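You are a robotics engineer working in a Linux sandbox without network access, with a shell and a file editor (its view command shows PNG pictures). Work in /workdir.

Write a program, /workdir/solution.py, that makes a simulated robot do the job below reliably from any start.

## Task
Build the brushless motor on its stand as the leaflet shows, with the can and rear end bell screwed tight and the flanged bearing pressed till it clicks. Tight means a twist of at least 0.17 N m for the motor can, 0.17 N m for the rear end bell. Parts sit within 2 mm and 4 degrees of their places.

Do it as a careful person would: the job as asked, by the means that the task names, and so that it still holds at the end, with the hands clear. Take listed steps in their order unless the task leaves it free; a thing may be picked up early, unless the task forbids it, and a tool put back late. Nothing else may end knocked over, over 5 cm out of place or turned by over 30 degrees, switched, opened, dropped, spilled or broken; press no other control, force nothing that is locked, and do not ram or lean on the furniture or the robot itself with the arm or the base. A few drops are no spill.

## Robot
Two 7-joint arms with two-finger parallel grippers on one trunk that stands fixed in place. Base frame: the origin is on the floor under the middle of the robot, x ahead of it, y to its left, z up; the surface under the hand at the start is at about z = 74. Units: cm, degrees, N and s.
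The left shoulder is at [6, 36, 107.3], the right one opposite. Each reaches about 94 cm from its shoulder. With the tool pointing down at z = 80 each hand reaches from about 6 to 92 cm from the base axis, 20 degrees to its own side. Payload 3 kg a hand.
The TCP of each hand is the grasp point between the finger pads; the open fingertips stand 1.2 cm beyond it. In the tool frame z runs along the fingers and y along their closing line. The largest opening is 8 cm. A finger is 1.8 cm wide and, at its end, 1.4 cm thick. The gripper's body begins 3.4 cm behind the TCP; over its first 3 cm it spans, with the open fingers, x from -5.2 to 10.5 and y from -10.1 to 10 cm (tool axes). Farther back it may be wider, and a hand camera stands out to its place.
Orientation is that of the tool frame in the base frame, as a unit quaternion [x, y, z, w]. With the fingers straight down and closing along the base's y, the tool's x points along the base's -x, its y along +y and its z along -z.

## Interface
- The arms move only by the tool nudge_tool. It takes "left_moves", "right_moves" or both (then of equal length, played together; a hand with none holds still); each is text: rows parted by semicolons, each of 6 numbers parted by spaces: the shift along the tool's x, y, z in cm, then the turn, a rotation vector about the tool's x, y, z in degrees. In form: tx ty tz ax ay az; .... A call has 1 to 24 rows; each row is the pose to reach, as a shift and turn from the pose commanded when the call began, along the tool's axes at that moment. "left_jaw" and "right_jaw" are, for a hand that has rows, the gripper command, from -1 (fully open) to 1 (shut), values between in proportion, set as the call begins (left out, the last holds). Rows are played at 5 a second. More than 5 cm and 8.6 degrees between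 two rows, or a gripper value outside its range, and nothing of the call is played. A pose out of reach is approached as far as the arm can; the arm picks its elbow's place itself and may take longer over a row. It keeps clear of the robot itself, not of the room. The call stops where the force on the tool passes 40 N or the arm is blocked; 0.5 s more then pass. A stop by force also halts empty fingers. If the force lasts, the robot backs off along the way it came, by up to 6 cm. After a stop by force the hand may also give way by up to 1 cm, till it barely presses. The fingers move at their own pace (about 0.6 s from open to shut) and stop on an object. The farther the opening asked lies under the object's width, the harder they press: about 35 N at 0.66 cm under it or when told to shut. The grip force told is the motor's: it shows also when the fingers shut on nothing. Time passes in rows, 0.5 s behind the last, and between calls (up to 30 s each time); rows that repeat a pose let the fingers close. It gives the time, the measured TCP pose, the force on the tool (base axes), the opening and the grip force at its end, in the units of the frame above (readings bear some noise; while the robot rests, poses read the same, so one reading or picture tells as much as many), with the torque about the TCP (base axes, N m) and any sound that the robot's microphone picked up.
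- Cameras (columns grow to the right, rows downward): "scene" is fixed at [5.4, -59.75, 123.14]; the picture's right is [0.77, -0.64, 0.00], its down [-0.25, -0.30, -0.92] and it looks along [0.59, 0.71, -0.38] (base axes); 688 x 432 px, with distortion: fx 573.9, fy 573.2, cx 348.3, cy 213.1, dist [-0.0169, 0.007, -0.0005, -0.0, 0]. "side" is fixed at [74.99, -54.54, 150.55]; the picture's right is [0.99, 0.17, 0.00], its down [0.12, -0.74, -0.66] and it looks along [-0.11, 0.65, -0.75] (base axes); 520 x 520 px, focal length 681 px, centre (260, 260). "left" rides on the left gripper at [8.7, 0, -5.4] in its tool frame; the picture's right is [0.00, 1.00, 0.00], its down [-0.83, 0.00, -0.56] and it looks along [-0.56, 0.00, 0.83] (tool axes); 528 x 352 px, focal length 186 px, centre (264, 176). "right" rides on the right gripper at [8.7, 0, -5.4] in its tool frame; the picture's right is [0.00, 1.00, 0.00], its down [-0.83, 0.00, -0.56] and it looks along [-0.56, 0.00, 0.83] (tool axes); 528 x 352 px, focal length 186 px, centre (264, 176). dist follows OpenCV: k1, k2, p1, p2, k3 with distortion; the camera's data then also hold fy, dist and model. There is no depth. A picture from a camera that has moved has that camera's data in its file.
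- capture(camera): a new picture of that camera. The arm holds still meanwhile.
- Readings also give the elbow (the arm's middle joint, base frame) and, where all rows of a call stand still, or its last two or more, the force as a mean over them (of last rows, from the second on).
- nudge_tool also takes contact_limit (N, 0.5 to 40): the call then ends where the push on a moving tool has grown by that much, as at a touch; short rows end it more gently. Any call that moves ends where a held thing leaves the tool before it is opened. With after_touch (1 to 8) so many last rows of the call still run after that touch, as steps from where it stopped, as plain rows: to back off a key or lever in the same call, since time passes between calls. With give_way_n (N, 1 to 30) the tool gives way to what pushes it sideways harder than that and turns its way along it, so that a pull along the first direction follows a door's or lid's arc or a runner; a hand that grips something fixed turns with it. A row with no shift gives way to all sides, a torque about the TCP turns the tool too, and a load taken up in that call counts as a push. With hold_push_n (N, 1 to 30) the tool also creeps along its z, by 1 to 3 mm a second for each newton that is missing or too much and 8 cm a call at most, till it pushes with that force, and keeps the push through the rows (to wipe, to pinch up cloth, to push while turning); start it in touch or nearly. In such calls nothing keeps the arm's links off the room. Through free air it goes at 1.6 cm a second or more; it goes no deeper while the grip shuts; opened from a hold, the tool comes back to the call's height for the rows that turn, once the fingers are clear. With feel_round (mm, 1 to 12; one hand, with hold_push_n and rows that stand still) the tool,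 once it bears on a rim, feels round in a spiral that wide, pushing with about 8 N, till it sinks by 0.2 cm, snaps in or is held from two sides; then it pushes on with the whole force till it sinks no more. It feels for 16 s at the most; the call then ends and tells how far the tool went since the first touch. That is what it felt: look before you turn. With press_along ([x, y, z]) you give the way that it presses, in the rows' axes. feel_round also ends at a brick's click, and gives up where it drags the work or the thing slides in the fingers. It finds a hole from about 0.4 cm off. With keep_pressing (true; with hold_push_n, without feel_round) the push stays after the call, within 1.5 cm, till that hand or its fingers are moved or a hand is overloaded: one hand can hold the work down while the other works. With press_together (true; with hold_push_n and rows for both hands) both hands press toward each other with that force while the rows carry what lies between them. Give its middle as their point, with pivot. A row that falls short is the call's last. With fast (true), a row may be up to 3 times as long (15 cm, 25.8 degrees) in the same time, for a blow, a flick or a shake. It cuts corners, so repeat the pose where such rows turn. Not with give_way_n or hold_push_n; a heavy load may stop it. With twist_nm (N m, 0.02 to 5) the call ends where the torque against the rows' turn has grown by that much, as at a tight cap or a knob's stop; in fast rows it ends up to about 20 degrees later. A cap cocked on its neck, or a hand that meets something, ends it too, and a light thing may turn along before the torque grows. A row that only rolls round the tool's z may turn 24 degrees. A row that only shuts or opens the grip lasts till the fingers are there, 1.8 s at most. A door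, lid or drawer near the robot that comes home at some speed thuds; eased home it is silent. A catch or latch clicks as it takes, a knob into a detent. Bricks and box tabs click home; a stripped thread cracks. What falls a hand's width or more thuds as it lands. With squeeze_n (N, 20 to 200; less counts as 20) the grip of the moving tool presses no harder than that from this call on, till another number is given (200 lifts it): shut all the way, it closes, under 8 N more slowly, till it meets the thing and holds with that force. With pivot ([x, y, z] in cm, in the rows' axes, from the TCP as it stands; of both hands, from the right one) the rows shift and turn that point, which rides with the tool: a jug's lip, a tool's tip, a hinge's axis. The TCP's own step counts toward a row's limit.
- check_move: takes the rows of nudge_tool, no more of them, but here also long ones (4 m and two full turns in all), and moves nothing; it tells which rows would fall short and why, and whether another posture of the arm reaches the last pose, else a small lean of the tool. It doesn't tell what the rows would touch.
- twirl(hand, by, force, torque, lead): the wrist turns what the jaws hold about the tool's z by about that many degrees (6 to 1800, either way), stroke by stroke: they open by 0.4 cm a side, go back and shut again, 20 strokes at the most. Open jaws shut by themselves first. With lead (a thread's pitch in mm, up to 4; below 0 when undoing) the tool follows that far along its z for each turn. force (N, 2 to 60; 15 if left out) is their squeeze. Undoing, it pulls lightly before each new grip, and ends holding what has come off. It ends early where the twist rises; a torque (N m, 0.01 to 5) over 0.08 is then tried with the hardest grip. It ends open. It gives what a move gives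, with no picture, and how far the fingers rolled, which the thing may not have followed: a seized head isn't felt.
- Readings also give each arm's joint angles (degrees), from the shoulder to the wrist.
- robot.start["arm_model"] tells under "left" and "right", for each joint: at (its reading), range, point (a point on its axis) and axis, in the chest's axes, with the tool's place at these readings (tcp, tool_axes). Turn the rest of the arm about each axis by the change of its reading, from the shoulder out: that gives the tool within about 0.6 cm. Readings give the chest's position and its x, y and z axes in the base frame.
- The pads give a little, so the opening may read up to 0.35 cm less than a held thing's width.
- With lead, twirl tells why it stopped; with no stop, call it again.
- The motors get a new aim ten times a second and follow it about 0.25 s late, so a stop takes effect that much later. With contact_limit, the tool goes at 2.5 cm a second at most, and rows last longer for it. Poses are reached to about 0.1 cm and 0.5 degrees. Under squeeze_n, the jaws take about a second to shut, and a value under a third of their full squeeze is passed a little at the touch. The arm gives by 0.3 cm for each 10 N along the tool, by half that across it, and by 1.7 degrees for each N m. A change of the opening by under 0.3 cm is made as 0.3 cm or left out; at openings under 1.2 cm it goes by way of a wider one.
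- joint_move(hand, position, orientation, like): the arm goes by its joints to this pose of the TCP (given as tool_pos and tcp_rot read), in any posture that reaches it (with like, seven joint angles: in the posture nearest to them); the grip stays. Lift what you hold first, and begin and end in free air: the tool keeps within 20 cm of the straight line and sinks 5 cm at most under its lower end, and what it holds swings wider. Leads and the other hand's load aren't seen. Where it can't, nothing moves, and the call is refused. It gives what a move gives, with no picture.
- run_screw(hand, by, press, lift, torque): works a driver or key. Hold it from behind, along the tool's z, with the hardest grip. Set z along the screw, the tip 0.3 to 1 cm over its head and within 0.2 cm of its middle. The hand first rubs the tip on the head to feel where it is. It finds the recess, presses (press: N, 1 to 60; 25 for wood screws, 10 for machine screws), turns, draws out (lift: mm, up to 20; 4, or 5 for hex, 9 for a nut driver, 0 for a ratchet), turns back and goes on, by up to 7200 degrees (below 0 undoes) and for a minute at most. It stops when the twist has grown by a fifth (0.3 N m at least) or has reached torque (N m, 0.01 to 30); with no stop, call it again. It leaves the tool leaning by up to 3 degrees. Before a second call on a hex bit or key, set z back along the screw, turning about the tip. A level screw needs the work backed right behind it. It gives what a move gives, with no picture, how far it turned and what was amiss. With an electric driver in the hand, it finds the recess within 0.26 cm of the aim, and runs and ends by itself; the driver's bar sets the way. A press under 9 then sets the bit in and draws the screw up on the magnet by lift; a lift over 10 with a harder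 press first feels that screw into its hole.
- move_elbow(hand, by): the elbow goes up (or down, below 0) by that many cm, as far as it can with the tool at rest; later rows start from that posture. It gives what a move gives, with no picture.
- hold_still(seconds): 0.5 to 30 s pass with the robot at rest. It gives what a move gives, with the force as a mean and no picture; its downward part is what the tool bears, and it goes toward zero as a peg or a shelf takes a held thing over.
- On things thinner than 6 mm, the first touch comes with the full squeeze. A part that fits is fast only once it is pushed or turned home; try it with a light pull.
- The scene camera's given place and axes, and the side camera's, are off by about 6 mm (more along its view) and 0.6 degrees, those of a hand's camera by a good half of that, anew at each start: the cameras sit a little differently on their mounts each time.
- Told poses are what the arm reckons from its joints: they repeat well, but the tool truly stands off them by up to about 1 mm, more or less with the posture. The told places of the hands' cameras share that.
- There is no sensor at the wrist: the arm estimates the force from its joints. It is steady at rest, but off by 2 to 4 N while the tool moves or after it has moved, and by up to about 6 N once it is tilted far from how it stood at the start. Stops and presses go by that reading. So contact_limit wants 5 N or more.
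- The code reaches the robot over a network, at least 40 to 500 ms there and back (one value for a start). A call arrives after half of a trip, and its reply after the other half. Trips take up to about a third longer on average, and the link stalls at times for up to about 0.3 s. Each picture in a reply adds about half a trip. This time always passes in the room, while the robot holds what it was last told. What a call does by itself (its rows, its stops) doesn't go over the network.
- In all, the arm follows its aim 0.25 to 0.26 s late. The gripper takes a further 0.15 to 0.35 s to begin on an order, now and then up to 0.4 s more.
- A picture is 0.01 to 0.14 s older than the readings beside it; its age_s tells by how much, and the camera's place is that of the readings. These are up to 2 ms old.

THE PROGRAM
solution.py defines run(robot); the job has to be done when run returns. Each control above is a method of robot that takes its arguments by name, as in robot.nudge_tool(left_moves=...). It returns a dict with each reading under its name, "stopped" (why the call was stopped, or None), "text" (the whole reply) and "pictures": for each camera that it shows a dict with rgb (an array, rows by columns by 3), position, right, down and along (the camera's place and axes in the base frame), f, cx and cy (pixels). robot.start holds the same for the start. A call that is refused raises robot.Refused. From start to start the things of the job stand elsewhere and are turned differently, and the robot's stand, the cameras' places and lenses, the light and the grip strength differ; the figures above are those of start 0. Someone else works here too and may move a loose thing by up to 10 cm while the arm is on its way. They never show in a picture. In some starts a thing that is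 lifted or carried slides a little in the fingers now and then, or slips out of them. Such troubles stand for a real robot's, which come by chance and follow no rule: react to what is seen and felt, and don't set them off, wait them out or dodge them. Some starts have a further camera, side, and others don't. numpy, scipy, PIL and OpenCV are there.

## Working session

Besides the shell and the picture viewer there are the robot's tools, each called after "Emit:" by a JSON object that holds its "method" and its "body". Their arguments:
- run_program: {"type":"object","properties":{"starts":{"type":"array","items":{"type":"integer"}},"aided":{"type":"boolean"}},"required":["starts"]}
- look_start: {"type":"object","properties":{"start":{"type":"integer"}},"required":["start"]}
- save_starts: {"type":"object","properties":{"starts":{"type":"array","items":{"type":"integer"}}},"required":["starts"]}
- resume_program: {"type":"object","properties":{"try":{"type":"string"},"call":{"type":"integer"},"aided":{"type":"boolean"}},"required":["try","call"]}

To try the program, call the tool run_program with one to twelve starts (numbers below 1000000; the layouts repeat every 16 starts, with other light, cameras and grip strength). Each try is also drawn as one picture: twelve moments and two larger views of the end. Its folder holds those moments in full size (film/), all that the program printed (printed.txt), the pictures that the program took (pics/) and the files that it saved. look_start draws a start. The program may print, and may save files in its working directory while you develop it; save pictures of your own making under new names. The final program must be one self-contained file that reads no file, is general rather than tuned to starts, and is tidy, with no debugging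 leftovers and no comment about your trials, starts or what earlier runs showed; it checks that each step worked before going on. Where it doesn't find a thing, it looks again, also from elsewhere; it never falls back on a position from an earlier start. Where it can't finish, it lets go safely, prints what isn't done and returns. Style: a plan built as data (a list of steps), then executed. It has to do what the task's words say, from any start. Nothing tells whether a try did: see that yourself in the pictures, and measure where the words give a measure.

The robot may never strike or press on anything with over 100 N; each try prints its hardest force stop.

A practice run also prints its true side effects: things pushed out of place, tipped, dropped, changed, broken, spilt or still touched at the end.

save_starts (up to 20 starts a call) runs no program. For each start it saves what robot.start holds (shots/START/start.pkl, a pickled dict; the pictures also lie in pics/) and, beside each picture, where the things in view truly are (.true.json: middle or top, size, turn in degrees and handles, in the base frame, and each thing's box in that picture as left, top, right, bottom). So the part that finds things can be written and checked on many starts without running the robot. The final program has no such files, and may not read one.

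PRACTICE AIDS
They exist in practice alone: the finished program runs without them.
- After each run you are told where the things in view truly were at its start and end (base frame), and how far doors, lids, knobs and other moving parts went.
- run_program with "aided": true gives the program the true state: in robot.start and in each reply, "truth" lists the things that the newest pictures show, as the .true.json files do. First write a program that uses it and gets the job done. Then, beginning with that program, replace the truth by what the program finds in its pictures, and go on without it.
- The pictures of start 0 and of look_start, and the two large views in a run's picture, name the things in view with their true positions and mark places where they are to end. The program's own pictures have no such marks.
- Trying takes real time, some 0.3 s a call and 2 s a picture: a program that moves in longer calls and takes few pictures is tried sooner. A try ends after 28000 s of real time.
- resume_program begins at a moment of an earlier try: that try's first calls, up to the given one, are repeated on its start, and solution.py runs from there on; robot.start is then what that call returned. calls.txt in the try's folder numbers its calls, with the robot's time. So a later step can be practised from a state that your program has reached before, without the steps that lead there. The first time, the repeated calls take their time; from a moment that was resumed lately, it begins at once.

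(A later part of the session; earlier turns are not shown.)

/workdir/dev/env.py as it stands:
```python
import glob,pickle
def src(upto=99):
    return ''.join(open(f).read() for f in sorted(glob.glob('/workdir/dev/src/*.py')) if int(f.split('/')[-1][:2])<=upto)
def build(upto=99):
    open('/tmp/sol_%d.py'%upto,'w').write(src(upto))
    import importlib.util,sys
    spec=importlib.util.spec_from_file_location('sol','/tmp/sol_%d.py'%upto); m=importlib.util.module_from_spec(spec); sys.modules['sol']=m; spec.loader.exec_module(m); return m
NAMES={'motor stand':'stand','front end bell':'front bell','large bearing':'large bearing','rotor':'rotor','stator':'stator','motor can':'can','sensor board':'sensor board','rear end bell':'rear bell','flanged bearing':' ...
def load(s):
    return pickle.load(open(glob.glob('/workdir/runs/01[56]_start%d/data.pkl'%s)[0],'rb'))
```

```bash
cd /workdir/dev; cat src/60_job.py; cat debug.py mk.py sum.py lg.sh
```

```text
# ---------------------------------------------------------------- the job

# Places to look from, round by round: ahead of the board's middle, to the arm's side of it, and yaw.
STATIONS = (((-4, 11, 0), (3, 14, -90), (3, 7, 70)),
            ((5, 8, -165), (4, 26, 20), (-10, 20, -60)),
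            ((8, 4, 0), (-12, 6, 60), (0, 32, -100)))
STATION_HEIGHT = 92
SLACK, SNUG = 0.28, 0.17
LEAD, TIGHT, HARDEST_PRESS = 0.1, 0.35, 34


class Job:
    """The skills that the plan is made of.  Each raises Trouble unless it has worked."""

    def __init__(self, robot):
        self.arms = [Arm(robot, "left"), Arm(robot, "right")]
        self.scene, self.searches = Scene(), 0

    # Getting about

    def go(self, arm, goal, opening):
        way = route(arm, goal, arm.width if arm.load else max(opening, arm.width), self.scene.obstacles())
        arm.follow(way, None if arm.load else opening)

    def park(self, *but):
        for arm in self.arms:
            if arm not in but and arm.at_work:
                self.go(arm, arm.rest, WIDEST)
                arm.unwind()

    def travel(self, arm, goal, opening=WIDEST):
        self.park(arm)
        self.go(arm, goal, opening)

    def worker(self):
        for arm in workers(self.arms, self.scene):
            return arm
        raise Trouble("no arm can work over the stand")

    # Looking

    def survey(self):
        scene = self.scene
        for arm in self.arms:
            arm.follow(arm.line(arm.pose, arm.rest), WIDEST)
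        views = []
        for place in ((50, 15, 104), (44, 26, 104), (56, 6, 102)):
            for arm in self.arms:
                self.travel(arm, tool_pose(np.multiply(place, (1, arm.side, 1)), lean=20 * Y))
                views.append(arm.look())
                views[-1].balance_on_fingers()
            scene.board = find_board(views)
            if scene.board:
                break
        else:
            raise Trouble("the parts board is not in sight")
        views += self.look_round(STATIONS[0])
        scene.map_out(views)
        scene.seek(views)
        scene.calibrate(views)
        for stations in STATIONS[1:]:
            if scene.lost:
                views = self.search(stations, views)

    def look_round(self, stations):
        views = []
        for arm in sorted(self.arms, key=lambda arm: not arm.at_work):
            for ahead, aside, yaw in stations:
                place = self.scene.board.centre[:2] + (ahead, aside * arm.side)
                tools = tool_pose(np.linspace((*place, STATION_HEIGHT), (*arm.haven, STATION_HEIGHT), 8), yaw * arm.side)
                costs = rate(arm, tools, WIDEST, self.scene.obstacles()) + 0.5 * np.arange(len(tools))
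                if costs.min() < np.inf:
                    self.travel(arm, tools[costs.argmin()])
                    views.append(arm.look())
        return views

    def search(self, stations, earlier):
        """Look from these stations, each time turned a little otherwise."""
        views = self.look_round(np.add(stations, (0, 0, 25 * (self.searches % 4))))
        self.searches += 1
        self.scene.check(views)
        self.scene.seek(earlier + views)
        return earlier + views

    def locate(self, *names):
        """Look for whatever is lost, and for these things from ever more places."""
        views = []
        for stations in STATIONS:
            if self.scene.lost & set(names if views else MARKS):
                views = self.search(stations, views)
        for name in self.scene.lost & set(names):
            raise Trouble(f"the {name} is nowhere in sight")

    def sight(self, arm, name, views=()):
        """Take a close look at a loose thing or at the motor; gives the views of it so far."""
        scene, views, expected = self.scene, [*views, arm.look()], self.scene.things[name].pose
        scene.check(views[-1:], name)
        if not (scene.sight_motor(views) if name in scene.built else scene.sight(views, name)):
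            scene.lose(name)
            scene.mistakes[name].append(expected[:3, 3])
            raise Trouble(f"the {name} is not where it was")
        if np.linalg.norm(twist_between(expected, scene.things[name].pose)[3:]) > 25:
            raise Trouble(f"the {name} lies otherwise than it seemed to")
        return views

    # Handling

    def approach(self, arm, name, grasp, opening):
        """Bring the open fingers round a thing, looking on the way."""
        body, views = self.scene.things[name], []
        self.travel(arm, drawn_back(body.pose @ grasp, HOVER), opening)
        for back in (HOVER / 2, 0):
            views = self.sight(arm, name, views)
            if arm.feel(drawn_back(body.pose @ grasp, back), limit=8, pace=0.5):
                raise Trouble(f"the fingers met something on the way to the {name}")
        self.sight(arm, name, views)
        arm.settle(body.pose @ grasp)

    def grip(self, arm, name, move):
        arm.shut(PARTS[name].squeeze)
        if not min(move.width, PARTS[name].width) - 0.6 < arm.width < move.width + 0.3:
            arm.open(move.opening)
            raise Trouble(f"the fingers did not close on the {name}")

    def pick(self, name, move):
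        arm, body, part = move.arm, self.scene.things[name], PARTS[name]
        body.pose = body.pose @ move.symmetry
        self.approach(arm, name, move.grasp, move.opening)
        if part.dip and body.axis[2] > 0:
            arm.feel(shifted(body.pose @ move.grasp, -part.dip * UP))
        self.grip(arm, name, move)
        if name == "flanged bearing" and body.axis[2] > 0 and arm.width < part.width - 0.25:
            arm.open(move.opening)
            body.pose = body.pose @ frame(rotation=turn(180 * X))
            raise Trouble(f"the fingers feel no flange, so the {name} lies upside down")
        arm.take(body, replace(move, origin=body.pose))
        self.scene.held.add(name)
        arm.move(shifted(arm.pose, (2 + PEGS.get(name, (0, 0))[1]) * UP), 1)

    def sight_load(self, arm, view):
        """See how the load sits in the fingers, where it may have slid; whether that could be made out.
        A thin part shows its distance poorly, so it is first taken to have slid only along the fingers."""
        load, others, axes, found = view.load, self.scene.bodies(), arm.pose[:3, :3], []
        for along, across in grid([0, -0.6, 0.6, -1.2, 1.2], [0, 0.5, 1, 1.5, 2]):
            load.pose = shifted(arm.load.pose, axes @ (along, 0, across))
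            sideways = 0.03 if load.name in THIN and not found else 0.15
            fit([view], [([load], [sideways, 0.03, 0.15, 0.5, 3, 0.5])], others, axes, (6, 4, 2, 1.5))
            found.append((agreement([view], load, others)[0] - 0.1 * bool(found), load.pose))
            if found[-1][0] > 0.7:
                break
        pose = best_of(found, 0.6 * LEAST_AGREEMENT)
        if pose is not None:
            arm.load.pose, arm.hold = pose, inverse(arm.pose) @ pose
        return pose is not None

    def let_go(self, arm):
        self.scene.held.remove(arm.load.name)
        arm.open(arm.errand.opening)
        arm.move(drawn_back(arm.pose, HOVER), 1.5)

    def set_down(self, arm):
        body, goal = arm.load, arm.errand.goal
        peg = PEGS.get(body.name, (0, 0))[1]
        self.travel(arm, shifted(goal, (2.5 + peg) * UP) @ inverse(arm.hold))
        leeway = 1.0 if self.sight_load(arm, arm.look()) else 2.5
        arm.settle(shifted(goal, (leeway + peg) * UP) @ inverse(arm.hold))
        if not arm.feel(shifted(goal, -0.6 * UP) @ inverse(arm.hold)) or body.centre[2] > goal[2, 3] + leeway:
            raise Trouble(f"the {body.name} did not come to rest on the board")
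        self.let_go(arm)
        self.sight(arm, body.name)

    def turn_over(self, name):
        """Pass a flat part that lies upside down from one hand to the other, which then has it the right way up."""
        move, body = lift_move(self.arms, self.scene, name), self.scene.things[name]
        if not move:
            raise Trouble(f"there is no way to lift the {name}")
        giver, taker = sorted(self.arms, key=lambda arm: arm is not move.arm)
        self.pick(name, move)
        giver.errand = giver.errand.undone()
        self.travel(giver, giver.meeting_pose(0))
        self.sight_load(giver, giver.look())
        crosswise = taker.meeting_pose(90)[:3, :3]
        tool = frame(body.centre + 0.7 * body.axis, turn(swing(crosswise[:, 2], -body.axis)) @ crosswise)
        errand = landing_move(taker, self.arms, self.scene, name, inverse(body.pose) @ tool)
        self.go(taker, drawn_back(tool, HOVER), errand.opening)
        if taker.feel(tool, limit=8, pace=0.5):
            raise Trouble(f"the fingers met something on the way to the {name}")
        self.grip(taker, name, errand)
        giver.open(giver.errand.opening)
        taker.take(body, errand)
        giver.move(drawn_back(giver.pose, HOVER), 1.5)

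    # Building

    def make_room(self):
        """See to it that an arm can work over the stand."""
        self.locate("stand")
        stand = self.scene.things["stand"]
        if min(screwing_cost(arm, self.scene, stand.centre) for arm in self.arms) > 1:
            move = stand_move(self.arms, self.scene)
            if move:
                self.pick("stand", move)
                self.set_down(move.arm)
        self.worker()

    def fetch(self, name):
        """Get a part into a hand that can put it in, by way of a better place if need be."""
        for dearest in (3.5, *[FAR] * 5):
            for arm in self.arms:
                if arm.load and arm.errand.to_seat:
                    return arm
                if arm.load:
                    self.set_down(arm)
            self.locate(name)
            level = self.scene.things[name].axis[2]
            if name in FLAT and level < -0.5:
                self.turn_over(name)
                continue
            move = seat_move(self.arms, self.scene, name)
            if move.cost > dearest:
                detour = topple_move if abs(level) < 0.5 and name not in LONG else spot_move
                move = detour(self.arms, self.scene, name) or move
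            if not move:
                break
            self.pick(name, move)
        if name not in self.scene.held:
            self.scene.lose(name)
        raise Trouble(f"there is no way to take the {name}")

    def put_in(self, name):
        self.locate("stand", name)
        if name not in self.scene.held and self.scene.near_seat(name) and self.ease_in(name):
            return
        arm = self.fetch(name)
        self.insert(arm)
        if not self.scene.sight_seated([arm.look()], name):
            raise Trouble(f"the {name} does not sit right")

    def ease_in(self, name):
        """Look again at a part that is about in its place; whether it sits right.  A bearing
        may be cocked in its bore, so the fingers first centre it, from two sides in turn."""
        arm, scene, part = self.worker(), self.scene, PARTS[name]

        def over_seat(yaw, height):
            return over_middle(arm, scene.seat(name, frame())[:3, 3] + (part.grip + height) * UP) @ frame(rotation=spun(yaw))

        self.travel(arm, over_seat(0, HOVER), part.opening)
        for yaw in (-45, 45) if name in BEARINGS else ():
            self.sight(arm, "stand")
            arm.move(over_seat(yaw, 1.5))
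            if not arm.feel(over_seat(yaw, 0.3), limit=8):
                arm.shut(part.squeeze)
                arm.open(part.opening)
            arm.move(over_seat(yaw, HOVER))
        return scene.sight_seated([arm.look()], name)

    def insert(self, arm):
        scene, body = self.scene, arm.load
        name, part = body.name, PARTS[body.name]

        def over_seat(height):
            return shifted(scene.seat(name, arm.errand.goal), height * UP) @ inverse(arm.hold)

        def left_to_go():
            return body.centre[2] - scene.seat(name, body.pose)[2, 3]

        clear = max(member.crown for member in scene.motor) + 1 - body.shape.bottom - scene.seat(name, body.pose)[2, 3]
        slack = SLACK + 0.7 * part.dip
        for feel_round in (0, 3, 5):
            self.travel(arm, over_seat(clear + 3))
            views = []
            for height in (clear, part.entry + 0.3):
                views = self.sight(arm, "stand", views)
                if not self.sight_load(arm, views[-1]):
                    arm.errand = arm.errand.undone()
                    raise Trouble(f"the {name} has shifted in the fingers")
                arm.feel(over_seat(height), pace=0.5)
            arm.settle(over_seat(left_to_go()))
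            arm.feel(over_seat(-0.4))
            if left_to_go() < (SNUG if name in BEARINGS else slack):
                break
            if feel_round:
                arm.feel_round(feel_round)
                arm.feel(shifted(arm.pose, -(left_to_go() + 0.4) * UP))
                if left_to_go() < slack:
                    break
            arm.move(shifted(arm.pose, (clear - left_to_go()) * UP), 1)
        else:
            arm.errand = arm.errand.undone()
            raise Trouble(f"the {name} does not go in")
        self.let_go(arm)

    def screw(self, name):
        self.locate("stand")
        arm, body, part = self.worker(), self.scene.things[name], PARTS[name]
        grasp = inverse(body.pose) @ stroke_start(arm, body.centre + part.grip * UP)
        self.approach(arm, name, grasp, part.opening)
        for _ in range(14):
            arm.shut(60)
            if abs(arm.width - part.width) > 0.4:
                raise Trouble(f"the fingers did not close on the {name}")
            tight = arm.twist(STROKE, 2 * LEAD * STROKE / 360, TIGHT)
            arm.open(part.opening)
            if tight:
                break
            self.scene.sink(name, LEAD * STROKE / 360)
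            arm.move(body.pose @ grasp)
            self.sight(arm, name)
            arm.settle(body.pose @ grasp)
        else:
            raise Trouble(f"the {name} does not come tight")
        self.scene.sink(name)
        arm.move(drawn_back(arm.pose, HOVER))

    def press(self, name):
        if name not in self.scene.built:
            self.put_in(name)
        self.locate("stand")
        arm, body = self.worker(), self.scene.things[name]
        touch = inverse(body.pose) @ over_middle(arm, body.centre + (body.shape.top + FINGERTIP) * UP)
        self.travel(arm, drawn_back(body.pose @ touch, 2))
        self.sight(arm, name)
        arm.shut(20)
        arm.settle(drawn_back(body.pose @ touch, 0.6))
        arm.heard, free = "", arm.force[2]
        arm.feel(drawn_back(body.pose @ touch, -0.6))
        for _ in range(18):
            if arm.clicked or abs(arm.force[2] - free) > HARDEST_PRESS:
                break
            arm.play(drawn_back(arm.pose, -0.15)[None])
        clicked = arm.clicked
        arm.move(drawn_back(arm.pose, HOVER))
        if not clicked:
            self.scene.built.remove(name)
            raise Trouble(f"the {name} has not clicked")
        self.scene.sink(name)

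    def recover(self):
        """Get clear of the work.  What is still in the fingers gets one more go, and is then put back."""
        for arm in sorted(self.arms, key=lambda arm: bool(arm.load)):
            arm.mishaps.append(arm.aim)
            if arm.load and not arm.holding:
                arm.load.pose = shifted(arm.load.pose, (BOARD_LEVEL - arm.load.foot) * UP)
                self.scene.held.remove(arm.load.name)
                self.scene.lose(arm.load.name)
                arm.load = None
            elif arm.load:
                arm.errand = arm.errand.undone() if arm.errand.troubled else replace(arm.errand, troubled=True)
            rise = min(HOVER, (CEILING if arm.load else STATION_HEIGHT) - arm.pose[2, 3])
            rise = HOVER if arm.pose[2, 2] > -0.3 and not arm.load else rise
            if rise > 0.5:
                if not arm.load:
                    arm.open(min(arm.width + 1.2, WIDEST))
                arm.move(shifted(arm.pose, rise * UP) if arm.load else drawn_back(arm.pose, rise), 1.5)

    def give_up(self):
        for arm in self.arms:
            if arm.load:
                arm.errand = arm.errand.undone()
                self.set_down(arm)
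        self.park()


PLAN = [
    ("find the parts", Job.survey),
    ("get at the stand", Job.make_room),
    ("set the front end bell in the stand", Job.put_in, "front bell"),
    ("put in the large bearing", Job.put_in, "large bearing"),
    ("put in the rotor", Job.put_in, "rotor"),
    ("lower the stator over it", Job.put_in, "stator"),
    ("put on the motor can", Job.put_in, "can"),
    ("screw the motor can tight", Job.screw, "can"),
    ("lay the sensor board on", Job.put_in, "sensor board"),
    ("put on the rear end bell", Job.put_in, "rear bell"),
    ("screw the rear end bell tight", Job.screw, "rear bell"),
    ("put in the flanged bearing", Job.put_in, "flanged bearing"),
    ("press the flanged bearing till it clicks", Job.press, "flanged bearing"),
    ("take the hands away", Job.park),
]
ATTEMPTS = 8


def attempt(robot, action, *arguments):
    """Whether an action went through without trouble."""
    try:
        action(*arguments)
    except (Trouble, robot.Refused) as trouble:
        print(f"Trouble: {trouble}")
        return False
    return True


def run(robot):
    job = Job(robot)
    for number, (_, skill, *arguments) in enumerate(PLAN):
        for _ in range(ATTEMPTS):
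            if attempt(robot, skill, job, *arguments):
                break
            attempt(robot, job.recover)
        else:
            attempt(robot, job.give_up)
            print("Not done: " + "; ".join(step[0] for step in PLAN[number:]))
            return
    print("The motor is built.")


# ================= dev only
import pickle, time, traceback
np.set_printoptions(precision=2, suppress=True, linewidth=200)
_f = open('log.txt', 'w')
NAMES={'motor stand':'stand','front end bell':'front bell','large bearing':'large bearing','rotor':'rotor','stator':'stator','motor can':'can','sensor board':'sensor board','rear end bell':'rear bell','flanged bearing':'flanged bearing'}
class D: n=0; truth={}; t=0; job=None; views=[]
def LOG(*a): _f.write('%d ' % D.n + ' '.join(str(x) for x in a) + '\n'); _f.flush()
_print = print
def print(*a): LOG('PRINT', *a); _print('[%d]' % D.n, *a)
KNOWN=('time:','left_','right_','chest ','left joints allow','right joints allow')
class Proxy:
    def __init__(s, r): s.r=r; s.start=r.start; s.Refused=r.Refused
    def __getattr__(s, m):
        def call(**kw):
            D.n += 1
            rep = getattr(s.r, m)(**kw)
            for t in rep.get('truth', []):
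                if t['name'] in NAMES:
                    n=NAMES[t['name']]; D.truth[n] = t
            if m == 'joint_move': LOG('  . joint_move', rep[kw['hand']+'_tool_pos'], [round(x) for x in rep[kw['hand']+'_joint angles']], rep['stopped'])
            elif m != 'capture':
                h = 'left' if 'left_moves' in kw else 'right'
                ex = ' | '.join(l for l in rep['text'].split('\n') if not l.startswith(KNOWN)).replace("the commanded pose now lies on the row's line, as far along as the tool got",'').replace('the force on the tool changed by as much as was asked','TOUCH')
                LOG('  .', h[0], 'rows', kw[h+'_moves'].count(';')+1, {k: (round(v,2) if isinstance(v,float) else v) for k, v in kw.items() if 'moves' not in k and k!='press_along'}, rep[h+'_tool_pos'], 'f', rep[h+'_ft_force'], 'mz', rep[h+'_moment'][2], 'w', rep[h+'_gripper_width'], 't', rep['time'], 'J', [round(x) for x in rep[h+'_joint angles']], ex[:200])
            return rep
        return call
def err(name):
    b = D.job.scene.things.get(name); t = D.truth.get(name)
    if b is None: return name + ' unknown'
    s = '%s est %s tilt %.1f' % (name, b.centre, angle_between(b.axis, UP))
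    if t: s += ' ERR %s true tilt %s' % (b.centre - t['centre'], t.get('tilt'))
    return s
def dump(tag):
    j = D.job; sc = j.scene
    st = dict(things={n: b.pose for n, b in sc.things.items()}, built=sc.built, lost=sc.lost, board=sc.board and sc.board.pose, leaflet=sc.leaflet and sc.leaflet.pose, sides=sc.table_sides,
              pegs=[(p.pose, p.shape.high[0], p.shape.radius) for p in sc.pegs], cams=[(a.camera.error, a.camera.gain) for a in j.arms], arms=[(a.reading, a.width, a.offsets) for a in j.arms], truth=dict(D.truth),
              start={k: v for k, v in j.arms[0].robot.start.items() if k != 'pictures'})
    pickle.dump(st, open('state_%s.pkl' % tag, 'wb'))
def wrap(cls, name, after=None, before=None):
    fn = getattr(cls, name)
    def w(*a, **k):
        if before: before(*a, **k)
        r = fn(*a, **k)
        if after: after(r, *a, **k)
        return r
    setattr(cls, name, w); return w
def shares(views, bodies): return ['%.2f/%.0f' % agreement(views, b, D.job.scene.bodies()) for b in bodies]
def _look(v, arm):
    cv2.imwrite('v%03d.jpg' % D.n, v.rgb[:, :, ::-1], [1, 97]); D.view = v
    pickle.dump(dict(told=v.told, f=v.focal, middle=v.middle, width=arm.width, arm=arm.name, error=arm.camera.error, gain=arm.camera.gain, truth=dict(D.truth), things={n: b.pose for n, b in D.job.scene.things.items()}), open('v%03d.pkl' % D.n, 'wb'))
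wrap(Arm, 'look', _look)
wrap(Job, '__init__', lambda r, j, robot: setattr(D, 'job', j))
wrap(Scene, 'sight', lambda r, sc, v, n: LOG('sight', r, err(n), shares(v[-1:], [sc.things[n]])))
wrap(Scene, 'sight_motor', lambda r, sc, v: LOG('motor', r, err(sc.built[-1]), shares(v[-1:], sc.motor)))
wrap(Scene, 'sight_seated', lambda r, sc, v, n: LOG('SEATED', r, err(n), shares(v, [sc.things[n]]), D.truth.get(n, {}).get('centre')))
wrap(Scene, 'lose', lambda r, sc, n: LOG('LOST', n))
wrap(Scene, 'seek', lambda r, sc, v: LOG('seek: lost', sc.lost))
wrap(Job, 'sight_load', lambda r, j, a, v: LOG('load', err(a.load.name), 'hold', a.hold[:3, 3], setattr(v.load, 'pose', a.load.pose) or shares([v], [v.load])))
wrap(Job, 'pick', None, lambda j, n, m: LOG('PICK', n, m.arm.name, 'pitch %.0f' % angle_between(m.grasp[:3, 2], -UP), 'lean %.0f' % angle_between((j.scene.things[n].pose @ m.symmetry @ m.grasp)[:3, 2], -UP), 'to', m.goal[:3, 3], m.to_seat))
_attempt = attempt
def attempt(robot, action, *a):
    LOG('=====', action.__name__, *a[1:], 'cpu %.0f' % time.process_time())
    ok = _attempt(robot, action, *a)
    if action.__name__ == 'survey':
        for n in MARKS: LOG('   ', err(n))
    if not ok or action.__name__ == 'survey': dump('%03d' % D.n)
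    return ok
_run = run
def run(robot):
    try: _run(Proxy(robot))
    except Exception:
        LOG(traceback.format_exc()); dump('crash'); raise

DROP = 0
_follow = Arm.follow
D.dropped = set()
def follow(arm, poses, opening=None):
    if DROP and arm.load and arm.load.name not in D.dropped and arm.load.name != 'stand' and len(poses) > 5:
        if not hasattr(D, 'rng'): D.rng = np.random.default_rng(int(arm.robot.start['pictures']['left']['rgb'].sum()))
        D.dropped.add(arm.load.name)
        if D.rng.random() < DROP:
            k = D.rng.integers(0, len(poses) - 2); name = arm.load.name
            if k: arm.play(poses[:k])
            load, arm.load = arm.load, None
            arm.play(poses[k:k + 3], 1 - 2 * min(arm.width + 0.5, 8) / WIDEST); arm.play(arm.pose[None], 1)
            arm.load = load; load.pose = arm.pose @ arm.hold; arm.heard += 'left the tool'
            LOG('INJECTED', name, load.centre); raise Trouble(f"the {name} slipped out of the fingers (injected)")
    _follow(arm, poses, opening)
Arm.follow = follow
wrap(Job, 'let_go', None, lambda j, a: a.errand.to_seat and LOG('LEFT', a.load.name, '%.2f' % (a.load.centre[2] - j.scene.seat(a.load.name, a.load.pose)[2, 3])))
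import sys; sys.path.insert(0,'/workdir/dev')
from env import src
s=src()
if 'final' not in sys.argv:
    s+=open('/workdir/dev/debug.py').read()
    if len(sys.argv)>1: s=s.replace('DROP = 0\n','DROP = %s\n'%sys.argv[1])
compile(s,'solution.py','exec'); open('/workdir/solution.py','w').write(s); print(len(s.splitlines()),'lines')
"""summary of a batch of runs"""
import sys,glob,re
for d in sorted(glob.glob('/workdir/runs/%s*'%sys.argv[1])):
    try: L=open(d+'/log.txt').read().splitlines()
    except Exception: continue
    step=''; ev=[]; fmax=0
    for l in L:
        n=l.split()[0]
        if '=====' in l and 'recover' not in l: step=' '.join(l.split()[2:-2]).replace('put_in ','')
        if 'feel_round' in l: ev.append('%s:feel(%s)'%(n,step))
        if 'LOST' in l: ev.append('%s:lost(%s)'%(n,l.split('LOST ')[1]))
        if 'thud' in l or 'crack' in l: ev.append('%s:%s'%(n,'thud' if 'thud' in l else 'CRACK'))
        if 'reach' in l: ev.append('%s:reach'%n)
        if 'stopped' in l and 'TOUCH' not in l and 'torque' not in l: ev.append('%s:STOP'%n)
    print(d.split('/')[-1],' '.join(ev))
#!/bin/sh
# usage: lg.sh run from to [all]
d=/workdir/runs/$1; [ -d $d ] || d=$(ls -d /workdir/runs/$1* | tail -1)
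if [ -n "$4" ]; then awk -v a=$2 -v b=$3 '$1>=a && $1<=b' $d/log.txt; else awk -v a=$2 -v b=$3 '$1>=a && $1<=b && ($2!="." || /stopped|heard|feel_round|reach/)' $d/log.txt; fi | sed "s/stopped in row [0-9]* ([a-z]* hand)://; s/'//g; s/contact_limit/cl/; s/ true tilt/ tt/; s/  */ /g; s/ t [0-9.]* J [^]]*]/ /" | cut -c1-${W:-170}
```

```bash
cd /workdir/dev; python mk.py
```

```text
2100 lines
```

Emit:
{"method": "run_program", "body": {"starts": [28,29,30,31,32,33,34,35,36,37,38,39]}}

```text
start 28: the program ran to its end; ended at 812 s after 455 calls; force stops 0; side effects: none; picture: runs/039_start28/film.png
truly, at the start (base frame, cm): motor stand middle [78.8, 11.6, 76.7], turned 4.0 degrees; front end bell middle [57.6, 10.4, 75.6], turned -142.0 degrees; large bearing middle [74.9, 21.9, 75.7], turned -95.0 degrees; rotor middle [64.8, 15.2, 79.8], turned -95.0 degrees; stator middle [58.6, 22.1, 77.2], turned -121.0 degrees; sensor board middle [72.1, -11.9, 75.9], turned -95.0 degrees; motor can middle [61.3, 2.6, 77.3], turned 71.0 degrees; rear end bell middle [55.9, -5.4, 75.7], turned -78.0 degrees; flanged bearing middle [62.6, -11.2, 75.7], turned -95.0 degrees; blue parts board middle [66.0, 5.6, 75.6], turned -95.0 degrees
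truly, at the end (base frame, cm): motor stand middle [78.9, 11.4, 76.7], turned 1.0 degrees; front end bell middle [78.9, 11.4, 78.8], turned 178.0 degrees; large bearing middle [78.9, 11.4, 79.5], turned -102.0 degrees; rotor middle [78.9, 11.4, 81.6], turned -96.0 degrees; stator middle [78.9, 11.4, 82.0], turned -124.0 degrees; sensor board middle [78.9, 11.4, 85.5], turned -93.0 degrees; motor can middle [78.9, 11.4, 82.1], turned 153.0 degrees; rear end bell middle [78.9, 11.4, 85.5], turned -80.0 degrees; flanged bearing middle [78.9, 11.4, 86.5], turned -89.0 degrees
[71] Trouble: the rotor slipped out of the fingers
[119] Trouble: the stator slipped out of the fingers
[294] Trouble: the sensor board slipped out of the fingers
[455] The motor is built.

start 29: the program ran to its end; ended at 599 s after 328 calls; force stops 0; side effects: none; picture: runs/039_start29/film.png
truly, at the start (base frame, cm): motor stand middle [58.3, 31.3, 76.7], turned -139.0 degrees; front end bell middle [54.1, 18.0, 75.6], turned -61.0 degrees; large bearing middle [70.0, 32.6, 75.7], turned -80.0 degrees; rotor middle [62.0, 23.6, 79.8], turned -80.0 degrees; stator middle [72.4, 25.0, 77.2], turned -11.0 degrees; sensor board middle [76.1, -0.8, 75.9], turned -80.0 degrees; motor can middle [80.6, 10.1, 77.3], turned 60.0 degrees; rear end bell middle [58.3, 1.9, 75.7], turned 97.0 degrees; flanged bearing middle [66.7, -2.5, 75.7], turned -80.0 degrees; blue parts board middle [65.7, 14.6, 75.6], turned -80.0 degrees
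truly, at the end (base frame, cm): motor stand middle [58.3, 31.2, 76.7], turned -140.0 degrees; front end bell middle [58.3, 31.2, 78.8], turned -143.0 degrees; large bearing middle [58.3, 31.2, 79.5], turned -87.0 degrees; rotor middle [58.3, 31.2, 81.6], turned -84.0 degrees; stator middle [58.3, 31.2, 82.0], turned -13.0 degrees; sensor board middle [58.3, 31.2, 85.5], turned -93.0 degrees; motor can middle [58.3, 31.2, 82.1], turned -126.0 degrees; rear end bell middle [58.3, 31.2, 85.5], turned 98.0 degrees; flanged bearing middle [58.3, 31.2, 86.5], turned -75.0 degrees
[328] The motor is built.

start 30: the program ran to its end; ended at 767 s after 365 calls; force stops 0; side effects: none; picture: runs/039_start30/film.png
truly, at the start (base frame, cm): motor stand middle [52.8, 16.0, 76.7], turned -173.0 degrees; front end bell middle [53.1, -5.3, 75.6], turned -102.0 degrees; large bearing middle [70.1, 16.1, 75.7], turned -89.0 degrees; rotor middle [60.8, 8.4, 79.8], turned -89.0 degrees; stator middle [75.0, 8.5, 77.2], turned 90.0 degrees; sensor board middle [70.9, -17.9, 75.9], turned -89.0 degrees; motor can middle [52.8, 3.4, 77.3], turned 136.0 degrees; rear end bell middle [78.7, -14.1, 75.4], turned -39.0 degrees; flanged bearing middle [61.4, -18.1, 75.7], turned -89.0 degrees; blue parts board middle [63.0, -1.1, 75.6], turned -89.0 degrees; motor leaflet middle [96.3, -5.4, 87.3], turned -92.0 degrees
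truly, at the end (base frame, cm): motor stand middle [52.9, 16.0, 76.7], turned -174.0 degrees; front end bell middle [52.9, 16.0, 78.8], turned -176.0 degrees; large bearing middle [52.9, 16.0, 79.5], turned -86.0 degrees; rotor middle [52.9, 16.1, 81.6], turned -90.0 degrees; stator middle [52.9, 16.1, 82.0], turned 89.0 degrees; sensor board middle [52.9, 16.1, 85.5], turned -95.0 degrees; motor can middle [52.9, 16.0, 82.1], turned 75.0 degrees; rear end bell middle [52.9, 16.0, 85.5], turned -45.0 degrees; flanged bearing middle [52.9, 16.0, 86.5], turned -88.0 degrees
[315] Trouble: the flanged bearing slipped out of the fingers
[365] The motor is built.

start 31: the program ran to its end; ended at 649 s after 341 calls; force stops 0; side effects: none; picture: runs/039_start31/film.png
truly, at the start (base frame, cm): motor stand middle [59.4, -1.7, 76.7], turned 54.0 degrees; front end bell middle [75.5, 11.2, 75.6], turned -73.0 degrees; large bearing middle [69.9, 14.4, 75.7], turned -91.0 degrees; rotor middle [60.3, 7.0, 79.8], turned -91.0 degrees; stator middle [60.4, 14.5, 77.2], turned -91.0 degrees; sensor board middle [69.5, -19.6, 75.9], turned -91.0 degrees; motor can middle [71.1, 0.1, 77.3], turned 140.0 degrees; rear end bell middle [52.4, 13.5, 75.7], turned 9.0 degrees; flanged bearing middle [60.0, -19.5, 75.7], turned -91.0 degrees; blue parts board middle [62.2, -2.5, 75.6], turned -91.0 degrees
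truly, at the end (base frame, cm): motor stand middle [59.4, -1.7, 76.7], turned 54.0 degrees; front end bell middle [59.5, -1.7, 78.8], turned -129.0 degrees; large bearing middle [59.5, -1.6, 79.5], turned -92.0 degrees; rotor middle [59.5, -1.6, 81.6], turned -93.0 degrees; stator middle [59.4, -1.7, 82.0], turned -88.0 degrees; sensor board middle [59.4, -1.6, 85.5], turned -91.0 degrees; motor can middle [59.5, -1.7, 82.1], turned 34.0 degrees; rear end bell middle [59.5, -1.7, 85.5], turned 17.0 degrees; flanged bearing middle [59.5, -1.7, 86.5], turned -88.0 degrees
[341] The motor is built.

start 32: the program ran to its end; ended at 769 s after 335 calls; force stops 0; side effects: none; picture: runs/039_start32/film.png
truly, at the start (base frame, cm): motor stand middle [48.2, -5.6, 76.7], turned 50.0 degrees; front end bell middle [60.2, 5.3, 75.6], turned 7.0 degrees; large bearing middle [66.7, 21.6, 75.7], turned -88.0 degrees; rotor middle [57.5, 13.8, 79.8], turned -88.0 degrees; stator middle [67.4, 3.9, 77.2], turned -51.0 degrees; sensor board middle [67.7, -12.4, 75.9], turned -88.0 degrees; motor can middle [78.6, -16.0, 76.5], turned 14.0 degrees; rear end bell middle [74.8, 16.0, 75.4], turned 122.0 degrees; flanged bearing middle [58.2, -12.6, 75.7], turned -88.0 degrees; blue parts board middle [59.7, 4.4, 75.6], turned -88.0 degrees
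truly, at the end (base frame, cm): motor stand middle [48.2, -5.7, 76.7], turned 48.0 degrees; front end bell middle [48.2, -5.8, 78.8], turned 46.0 degrees; large bearing middle [48.2, -5.8, 79.5], turned -90.0 degrees; rotor middle [48.2, -5.8, 81.6], turned -90.0 degrees; stator middle [48.3, -5.8, 82.0], turned -46.0 degrees; sensor board middle [48.2, -5.8, 85.5], turned -92.0 degrees; motor can middle [48.2, -5.8, 82.1], turned 146.0 degrees; rear end bell middle [48.2, -5.8, 85.5], turned 121.0 degrees; flanged bearing middle [48.2, -5.8, 86.5], turned -90.0 degrees
[335] The motor is built.

start 33: the program ran to its end; ended at 850 s after 364 calls; force stops 0; side effects: none; picture: runs/039_start33/film.png
truly, at the start (base frame, cm): motor stand middle [58.1, 0.6, 76.7], turned 95.0 degrees; front end bell middle [48.9, 14.2, 75.6], turned 177.0 degrees; large bearing middle [54.9, 10.7, 75.7], turned -89.0 degrees; rotor middle [45.5, 3.1, 79.8], turned -89.0 degrees; stator middle [39.0, -12.6, 77.2], turned 52.0 degrees; sensor board middle [55.5, -23.3, 75.9], turned -89.0 degrees; motor can middle [60.4, -15.4, 77.3], turned -1.0 degrees; rear end bell middle [38.7, -21.2, 75.7], turned -127.0 degrees; flanged bearing middle [46.0, -23.4, 75.7], turned -89.0 degrees; blue parts board middle [47.7, -6.4, 75.6], turned -89.0 degrees; motor leaflet middle [79.5, -11.4, 87.3], turned -91.0 degrees
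truly, at the end (base frame, cm): motor stand middle [58.1, 0.7, 76.7], turned 95.0 degrees; front end bell middle [58.1, 0.6, 78.8], turned 92.0 degrees; large bearing middle [58.1, 0.7, 79.5], turned -94.0 degrees; rotor middle [58.1, 0.7, 81.6], turned -97.0 degrees; stator middle [58.2, 0.7, 82.0], turned 52.0 degrees; sensor board middle [58.2, 0.7, 85.5], turned -87.0 degrees; motor can middle [58.1, 0.6, 82.1], turned 106.0 degrees; rear end bell middle [58.1, 0.6, 85.5], turned -125.0 degrees; flanged bearing middle [58.1, 0.6, 86.5], turned -90.0 degrees
[307] Trouble: the flanged bearing is not where it was
[364] The motor is built.

start 34: the program ran to its end; ended at 850 s after 387 calls; force stops 0; side effects: none; picture: runs/039_start34/film.png
truly, at the start (base frame, cm): motor stand middle [64.1, 1.4, 76.7], turned 53.0 degrees; front end bell middle [81.5, 17.3, 75.5], turned -19.0 degrees; large bearing middle [74.6, 25.6, 75.7], turned -91.0 degrees; rotor middle [65.0, 18.2, 79.8], turned -91.0 degrees; stator middle [61.9, 28.2, 77.2], turned 15.0 degrees; sensor board middle [74.2, -8.4, 75.9], turned -91.0 degrees; motor can middle [88.0, -3.5, 76.5], turned 132.0 degrees; rear end bell middle [56.7, 13.7, 75.7], turned -177.0 degrees; flanged bearing middle [64.7, -8.3, 75.7], turned -91.0 degrees; blue parts board middle [66.9, 8.7, 75.6], turned -91.0 degrees
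truly, at the end (base frame, cm): motor stand middle [64.2, 1.4, 76.7], turned 53.0 degrees; front end bell middle [64.2, 1.4, 78.8], turned -130.0 degrees; large bearing middle [64.2, 1.4, 79.5], turned -97.0 degrees; rotor middle [64.2, 1.5, 81.6], turned -92.0 degrees; stator middle [64.2, 1.5, 82.0], turned 13.0 degrees; sensor board middle [64.2, 1.5, 85.5], turned -91.0 degrees; motor can middle [64.2, 1.4, 82.1], turned -31.0 degrees; rear end bell middle [64.2, 1.4, 85.5], turned -169.0 degrees; flanged bearing middle [64.2, 1.4, 86.5], turned -86.0 degrees
[355] Trouble: the flanged bearing does not sit right
[387] The motor is built.

start 35: the program ran to its end; ended at 669 s after 366 calls; force stops 0; side effects: none; picture: runs/039_start35/film.png
truly, at the start (base frame, cm): motor stand middle [59.5, -8.0, 76.7], turned 56.0 degrees; front end bell middle [59.0, 2.5, 75.6], turned 9.0 degrees; large bearing middle [77.6, 27.1, 75.7], turned -89.0 degrees; rotor middle [68.2, 19.5, 79.8], turned -89.0 degrees; stator middle [65.8, 30.4, 77.2], turned 140.0 degrees; sensor board middle [78.0, -6.9, 75.9], turned -89.0 degrees; motor can middle [60.8, 13.5, 77.3], turned 135.0 degrees; rear end bell middle [85.2, -9.2, 75.4], turned 0.0 degrees; flanged bearing middle [68.5, -7.0, 75.7], turned -89.0 degrees; blue parts board middle [70.3, 10.0, 75.6], turned -89.0 degrees
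truly, at the end (base frame, cm): motor stand middle [59.6, -8.0, 76.7], turned 55.0 degrees; front end bell middle [59.6, -7.9, 78.8], turned 52.0 degrees; large bearing middle [59.6, -7.9, 79.5], turned -93.0 degrees; rotor middle [59.6, -7.9, 81.6], turned -94.0 degrees; stator middle [59.6, -7.9, 82.0], turned 137.0 degrees; sensor board middle [59.6, -7.9, 85.5], turned -92.0 degrees; motor can middle [59.6, -7.9, 82.1], turned -122.0 degrees; rear end bell middle [59.6, -7.9, 85.5], turned -34.0 degrees; flanged bearing middle [59.6, -7.9, 86.5], turned -83.0 degrees
[366] The motor is built.

start 36: the program ran to its end; ended at 676 s after 381 calls; force stops 0; side effects: none; picture: runs/039_start36/film.png
truly, at the start (base frame, cm): motor stand middle [50.2, -9.0, 76.7], turned -77.0 degrees; front end bell middle [73.9, 18.1, 75.6], turned -136.0 degrees; large bearing middle [67.7, 25.2, 75.7], turned -91.0 degrees; rotor middle [58.1, 17.8, 79.8], turned -91.0 degrees; stator middle [49.9, 27.0, 77.2], turned 116.0 degrees; sensor board middle [67.3, -8.8, 75.9], turned -91.0 degrees; motor can middle [76.3, 23.5, 76.9], turned -78.0 degrees; rear end bell middle [75.3, 6.7, 75.4], turned -116.0 degrees; flanged bearing middle [57.8, -8.7, 75.7], turned -91.0 degrees; motor leaflet middle [93.2, 2.6, 87.3], turned -89.0 degrees; blue parts board middle [60.0, 8.2, 75.6], turned -91.0 degrees
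truly, at the end (base frame, cm): motor stand middle [50.0, -9.1, 76.7], turned -78.0 degrees; front end bell middle [50.0, -9.2, 78.8], turned -80.0 degrees; large bearing middle [50.0, -9.2, 79.5], turned -95.0 degrees; rotor middle [50.1, -9.2, 81.6], turned -97.0 degrees; stator middle [50.0, -9.2, 82.0], turned 105.0 degrees; sensor board middle [50.1, -9.2, 85.5], turned -89.0 degrees; motor can middle [50.0, -9.2, 82.1], turned -21.0 degrees; rear end bell middle [50.0, -9.2, 85.5], turned -98.0 degrees; flanged bearing middle [50.0, -9.2, 86.5], turned -90.0 degrees
[381] The motor is built.

start 37: the program ran to its end; ended at 958 s after 489 calls; force stops 0; side effects: none; picture: runs/039_start37/film.png
truly, at the start (base frame, cm): motor stand middle [75.7, 7.5, 76.7], turned -89.0 degrees; front end bell middle [64.7, 9.5, 75.6], turned 168.0 degrees; large bearing middle [77.8, 24.6, 75.7], turned -89.0 degrees; rotor middle [68.5, 16.8, 79.8], turned -89.0 degrees; stator middle [59.9, 24.1, 77.2], turned 82.0 degrees; sensor board middle [78.6, -9.4, 75.9], turned -89.0 degrees; motor can middle [89.3, 24.3, 76.5], turned 24.0 degrees; rear end bell middle [61.4, -4.1, 75.7], turned 18.0 degrees; flanged bearing middle [69.1, -9.7, 75.7], turned -89.0 degrees; blue parts board middle [70.7, 7.4, 75.6], turned -89.0 degrees
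truly, at the end (base frame, cm): motor stand middle [75.7, 7.3, 76.7], turned -89.0 degrees; front end bell middle [75.7, 7.3, 78.8], turned 88.0 degrees; large bearing middle [75.7, 7.3, 79.5], turned -88.0 degrees; rotor middle [75.7, 7.3, 81.6], turned -90.0 degrees; stator middle [75.7, 7.3, 82.0], turned 76.0 degrees; sensor board middle [75.7, 7.3, 85.5], turned -95.0 degrees; motor can middle [75.7, 7.3, 82.1], turned -19.0 degrees; rear end bell middle [75.7, 7.3, 85.5], turned 20.0 degrees; flanged bearing middle [75.7, 7.3, 86.5], turned -82.0 degrees
[33] Trouble: the front bell slipped out of the fingers
[489] The motor is built.

start 38: the program ran to its end; ended at 749 s after 385 calls; force stops 0; side effects: none; picture: runs/039_start38/film.png
truly, at the start (base frame, cm): motor stand middle [66.6, -1.3, 76.7], turned 11.0 degrees; front end bell middle [57.0, -7.5, 75.6], turned -176.0 degrees; large bearing middle [74.0, 14.8, 75.7], turned -90.0 degrees; rotor middle [64.4, 7.4, 79.8], turned -90.0 degrees; stator middle [82.7, -7.8, 76.0], turned 89.0 degrees; sensor board middle [73.7, -19.2, 75.9], turned -90.0 degrees; motor can middle [56.8, 4.9, 77.3], turned -83.0 degrees; rear end bell middle [60.7, 15.7, 75.7], turned -35.0 degrees; flanged bearing middle [64.2, -19.1, 75.7], turned -90.0 degrees; blue parts board middle [66.3, -2.1, 75.6], turned -90.0 degrees
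truly, at the end (base frame, cm): motor stand middle [66.7, -1.3, 76.7], turned 11.0 degrees; front end bell middle [66.8, -1.3, 78.8], turned -172.0 degrees; large bearing middle [66.8, -1.3, 79.5], turned -95.0 degrees; rotor middle [66.8, -1.3, 81.6], turned -91.0 degrees; stator middle [66.7, -1.3, 82.0], turned 36.0 degrees; sensor board middle [66.7, -1.3, 85.5], turned -88.0 degrees; motor can middle [66.8, -1.3, 82.1], turned 175.0 degrees; rear end bell middle [66.8, -1.3, 85.5], turned -33.0 degrees; flanged bearing middle [66.8, -1.3, 86.5], turned -87.0 degrees
[125] Trouble: the can slipped out of the fingers
[153] Trouble: the can slipped out of the fingers
[385] The motor is built.

start 39: the program ran to its end; ended at 712 s after 348 calls; force stops 0; side effects: none; picture: runs/039_start39/film.png
truly, at the start (base frame, cm): motor stand middle [80.2, -6.2, 76.7], turned -140.0 degrees; front end bell middle [60.6, -3.7, 75.6], turned 180.0 degrees; large bearing middle [76.2, 15.2, 75.7], turned -90.0 degrees; rotor middle [66.7, 7.7, 79.8], turned -90.0 degrees; stator middle [84.1, 14.8, 76.9], turned 100.0 degrees; sensor board middle [76.2, -18.8, 75.9], turned -90.0 degrees; motor can middle [58.3, 6.9, 77.3], turned -16.0 degrees; rear end bell middle [67.6, -2.3, 75.7], turned 174.0 degrees; flanged bearing middle [66.7, -18.8, 75.7], turned -90.0 degrees; blue parts board middle [68.7, -1.8, 75.6], turned -90.0 degrees
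truly, at the end (base frame, cm): motor stand middle [76.6, -8.5, 76.7], turned -140.0 degrees; front end bell middle [76.6, -8.5, 78.8], turned -143.0 degrees; large bearing middle [76.6, -8.5, 79.5], turned -64.0 degrees; rotor middle [76.6, -8.5, 81.6], turned -92.0 degrees; stator middle [76.6, -8.6, 82.0], turned 100.0 degrees; sensor board middle [76.7, -8.5, 85.5], turned -94.0 degrees; motor can middle [76.6, -8.5, 82.1], turned -173.0 degrees; rear end bell middle [76.6, -8.5, 85.5], turned 179.0 degrees; flanged bearing middle [76.6, -8.5, 86.5], turned -87.0 degrees
[348] The motor is built.
```

View /workdir/runs/039_start38/film.png

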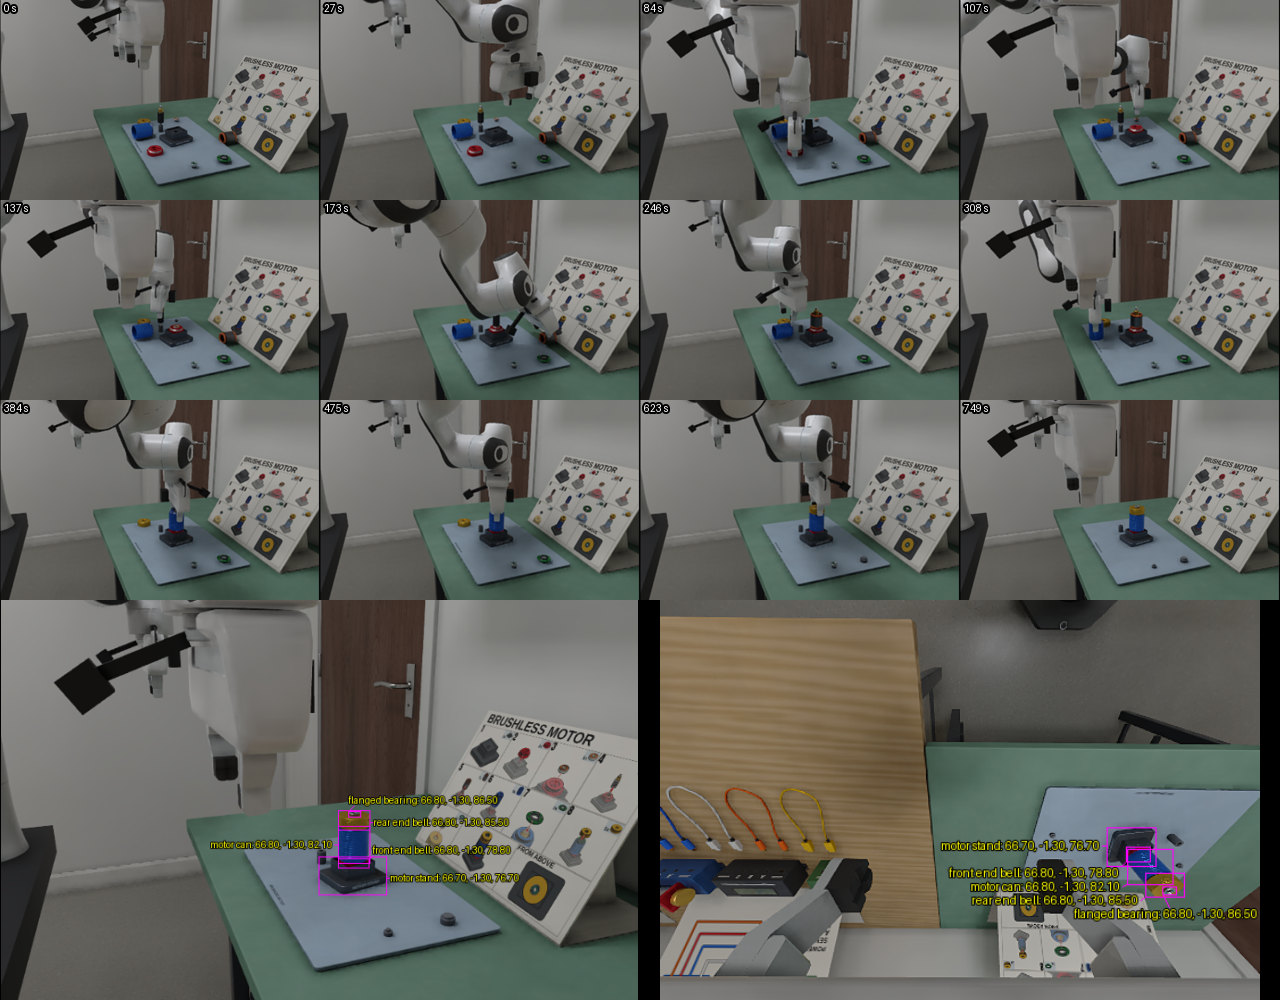

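```bash
cd /workdir/dev; python sum.py 039; ls ../runs/039_start38 | grep -v '^v[0-9]'; ls /workdir /workdir/v | head -80
```

```text
039_start28 71:STOP 71:lost(rotor) 119:thud 119:STOP 119:lost(stator) 294:thud 294:STOP 294:lost(sensor board)
039_start29 
039_start30 315:thud 315:STOP 315:lost(flanged bearing)
039_start31 
039_start32 
039_start33 307:lost(flanged bearing)
039_start34 50:feel(front bell) 50:STOP
039_start35 52:feel(front bell) 52:STOP
039_start36 
039_start37 33:STOP 33:lost(front bell) 83:feel(front bell) 83:STOP
039_start38 125:STOP 125:lost(can) 153:STOP 153:lost(can)
039_start39 46:lost(rear bell)
calls.txt
film
film.png
log.txt
pics
printed.txt
solution.py
state_023.pkl
state_125.pkl
state_153.pkl
/workdir:
dev
pics
runs
shots
solution.py
start0
v

/workdir/v:
a.png
b.png
c.png
s0.png
s2.png
scene0.png
scene1.png
side0.png
side1.png
side2.png
```

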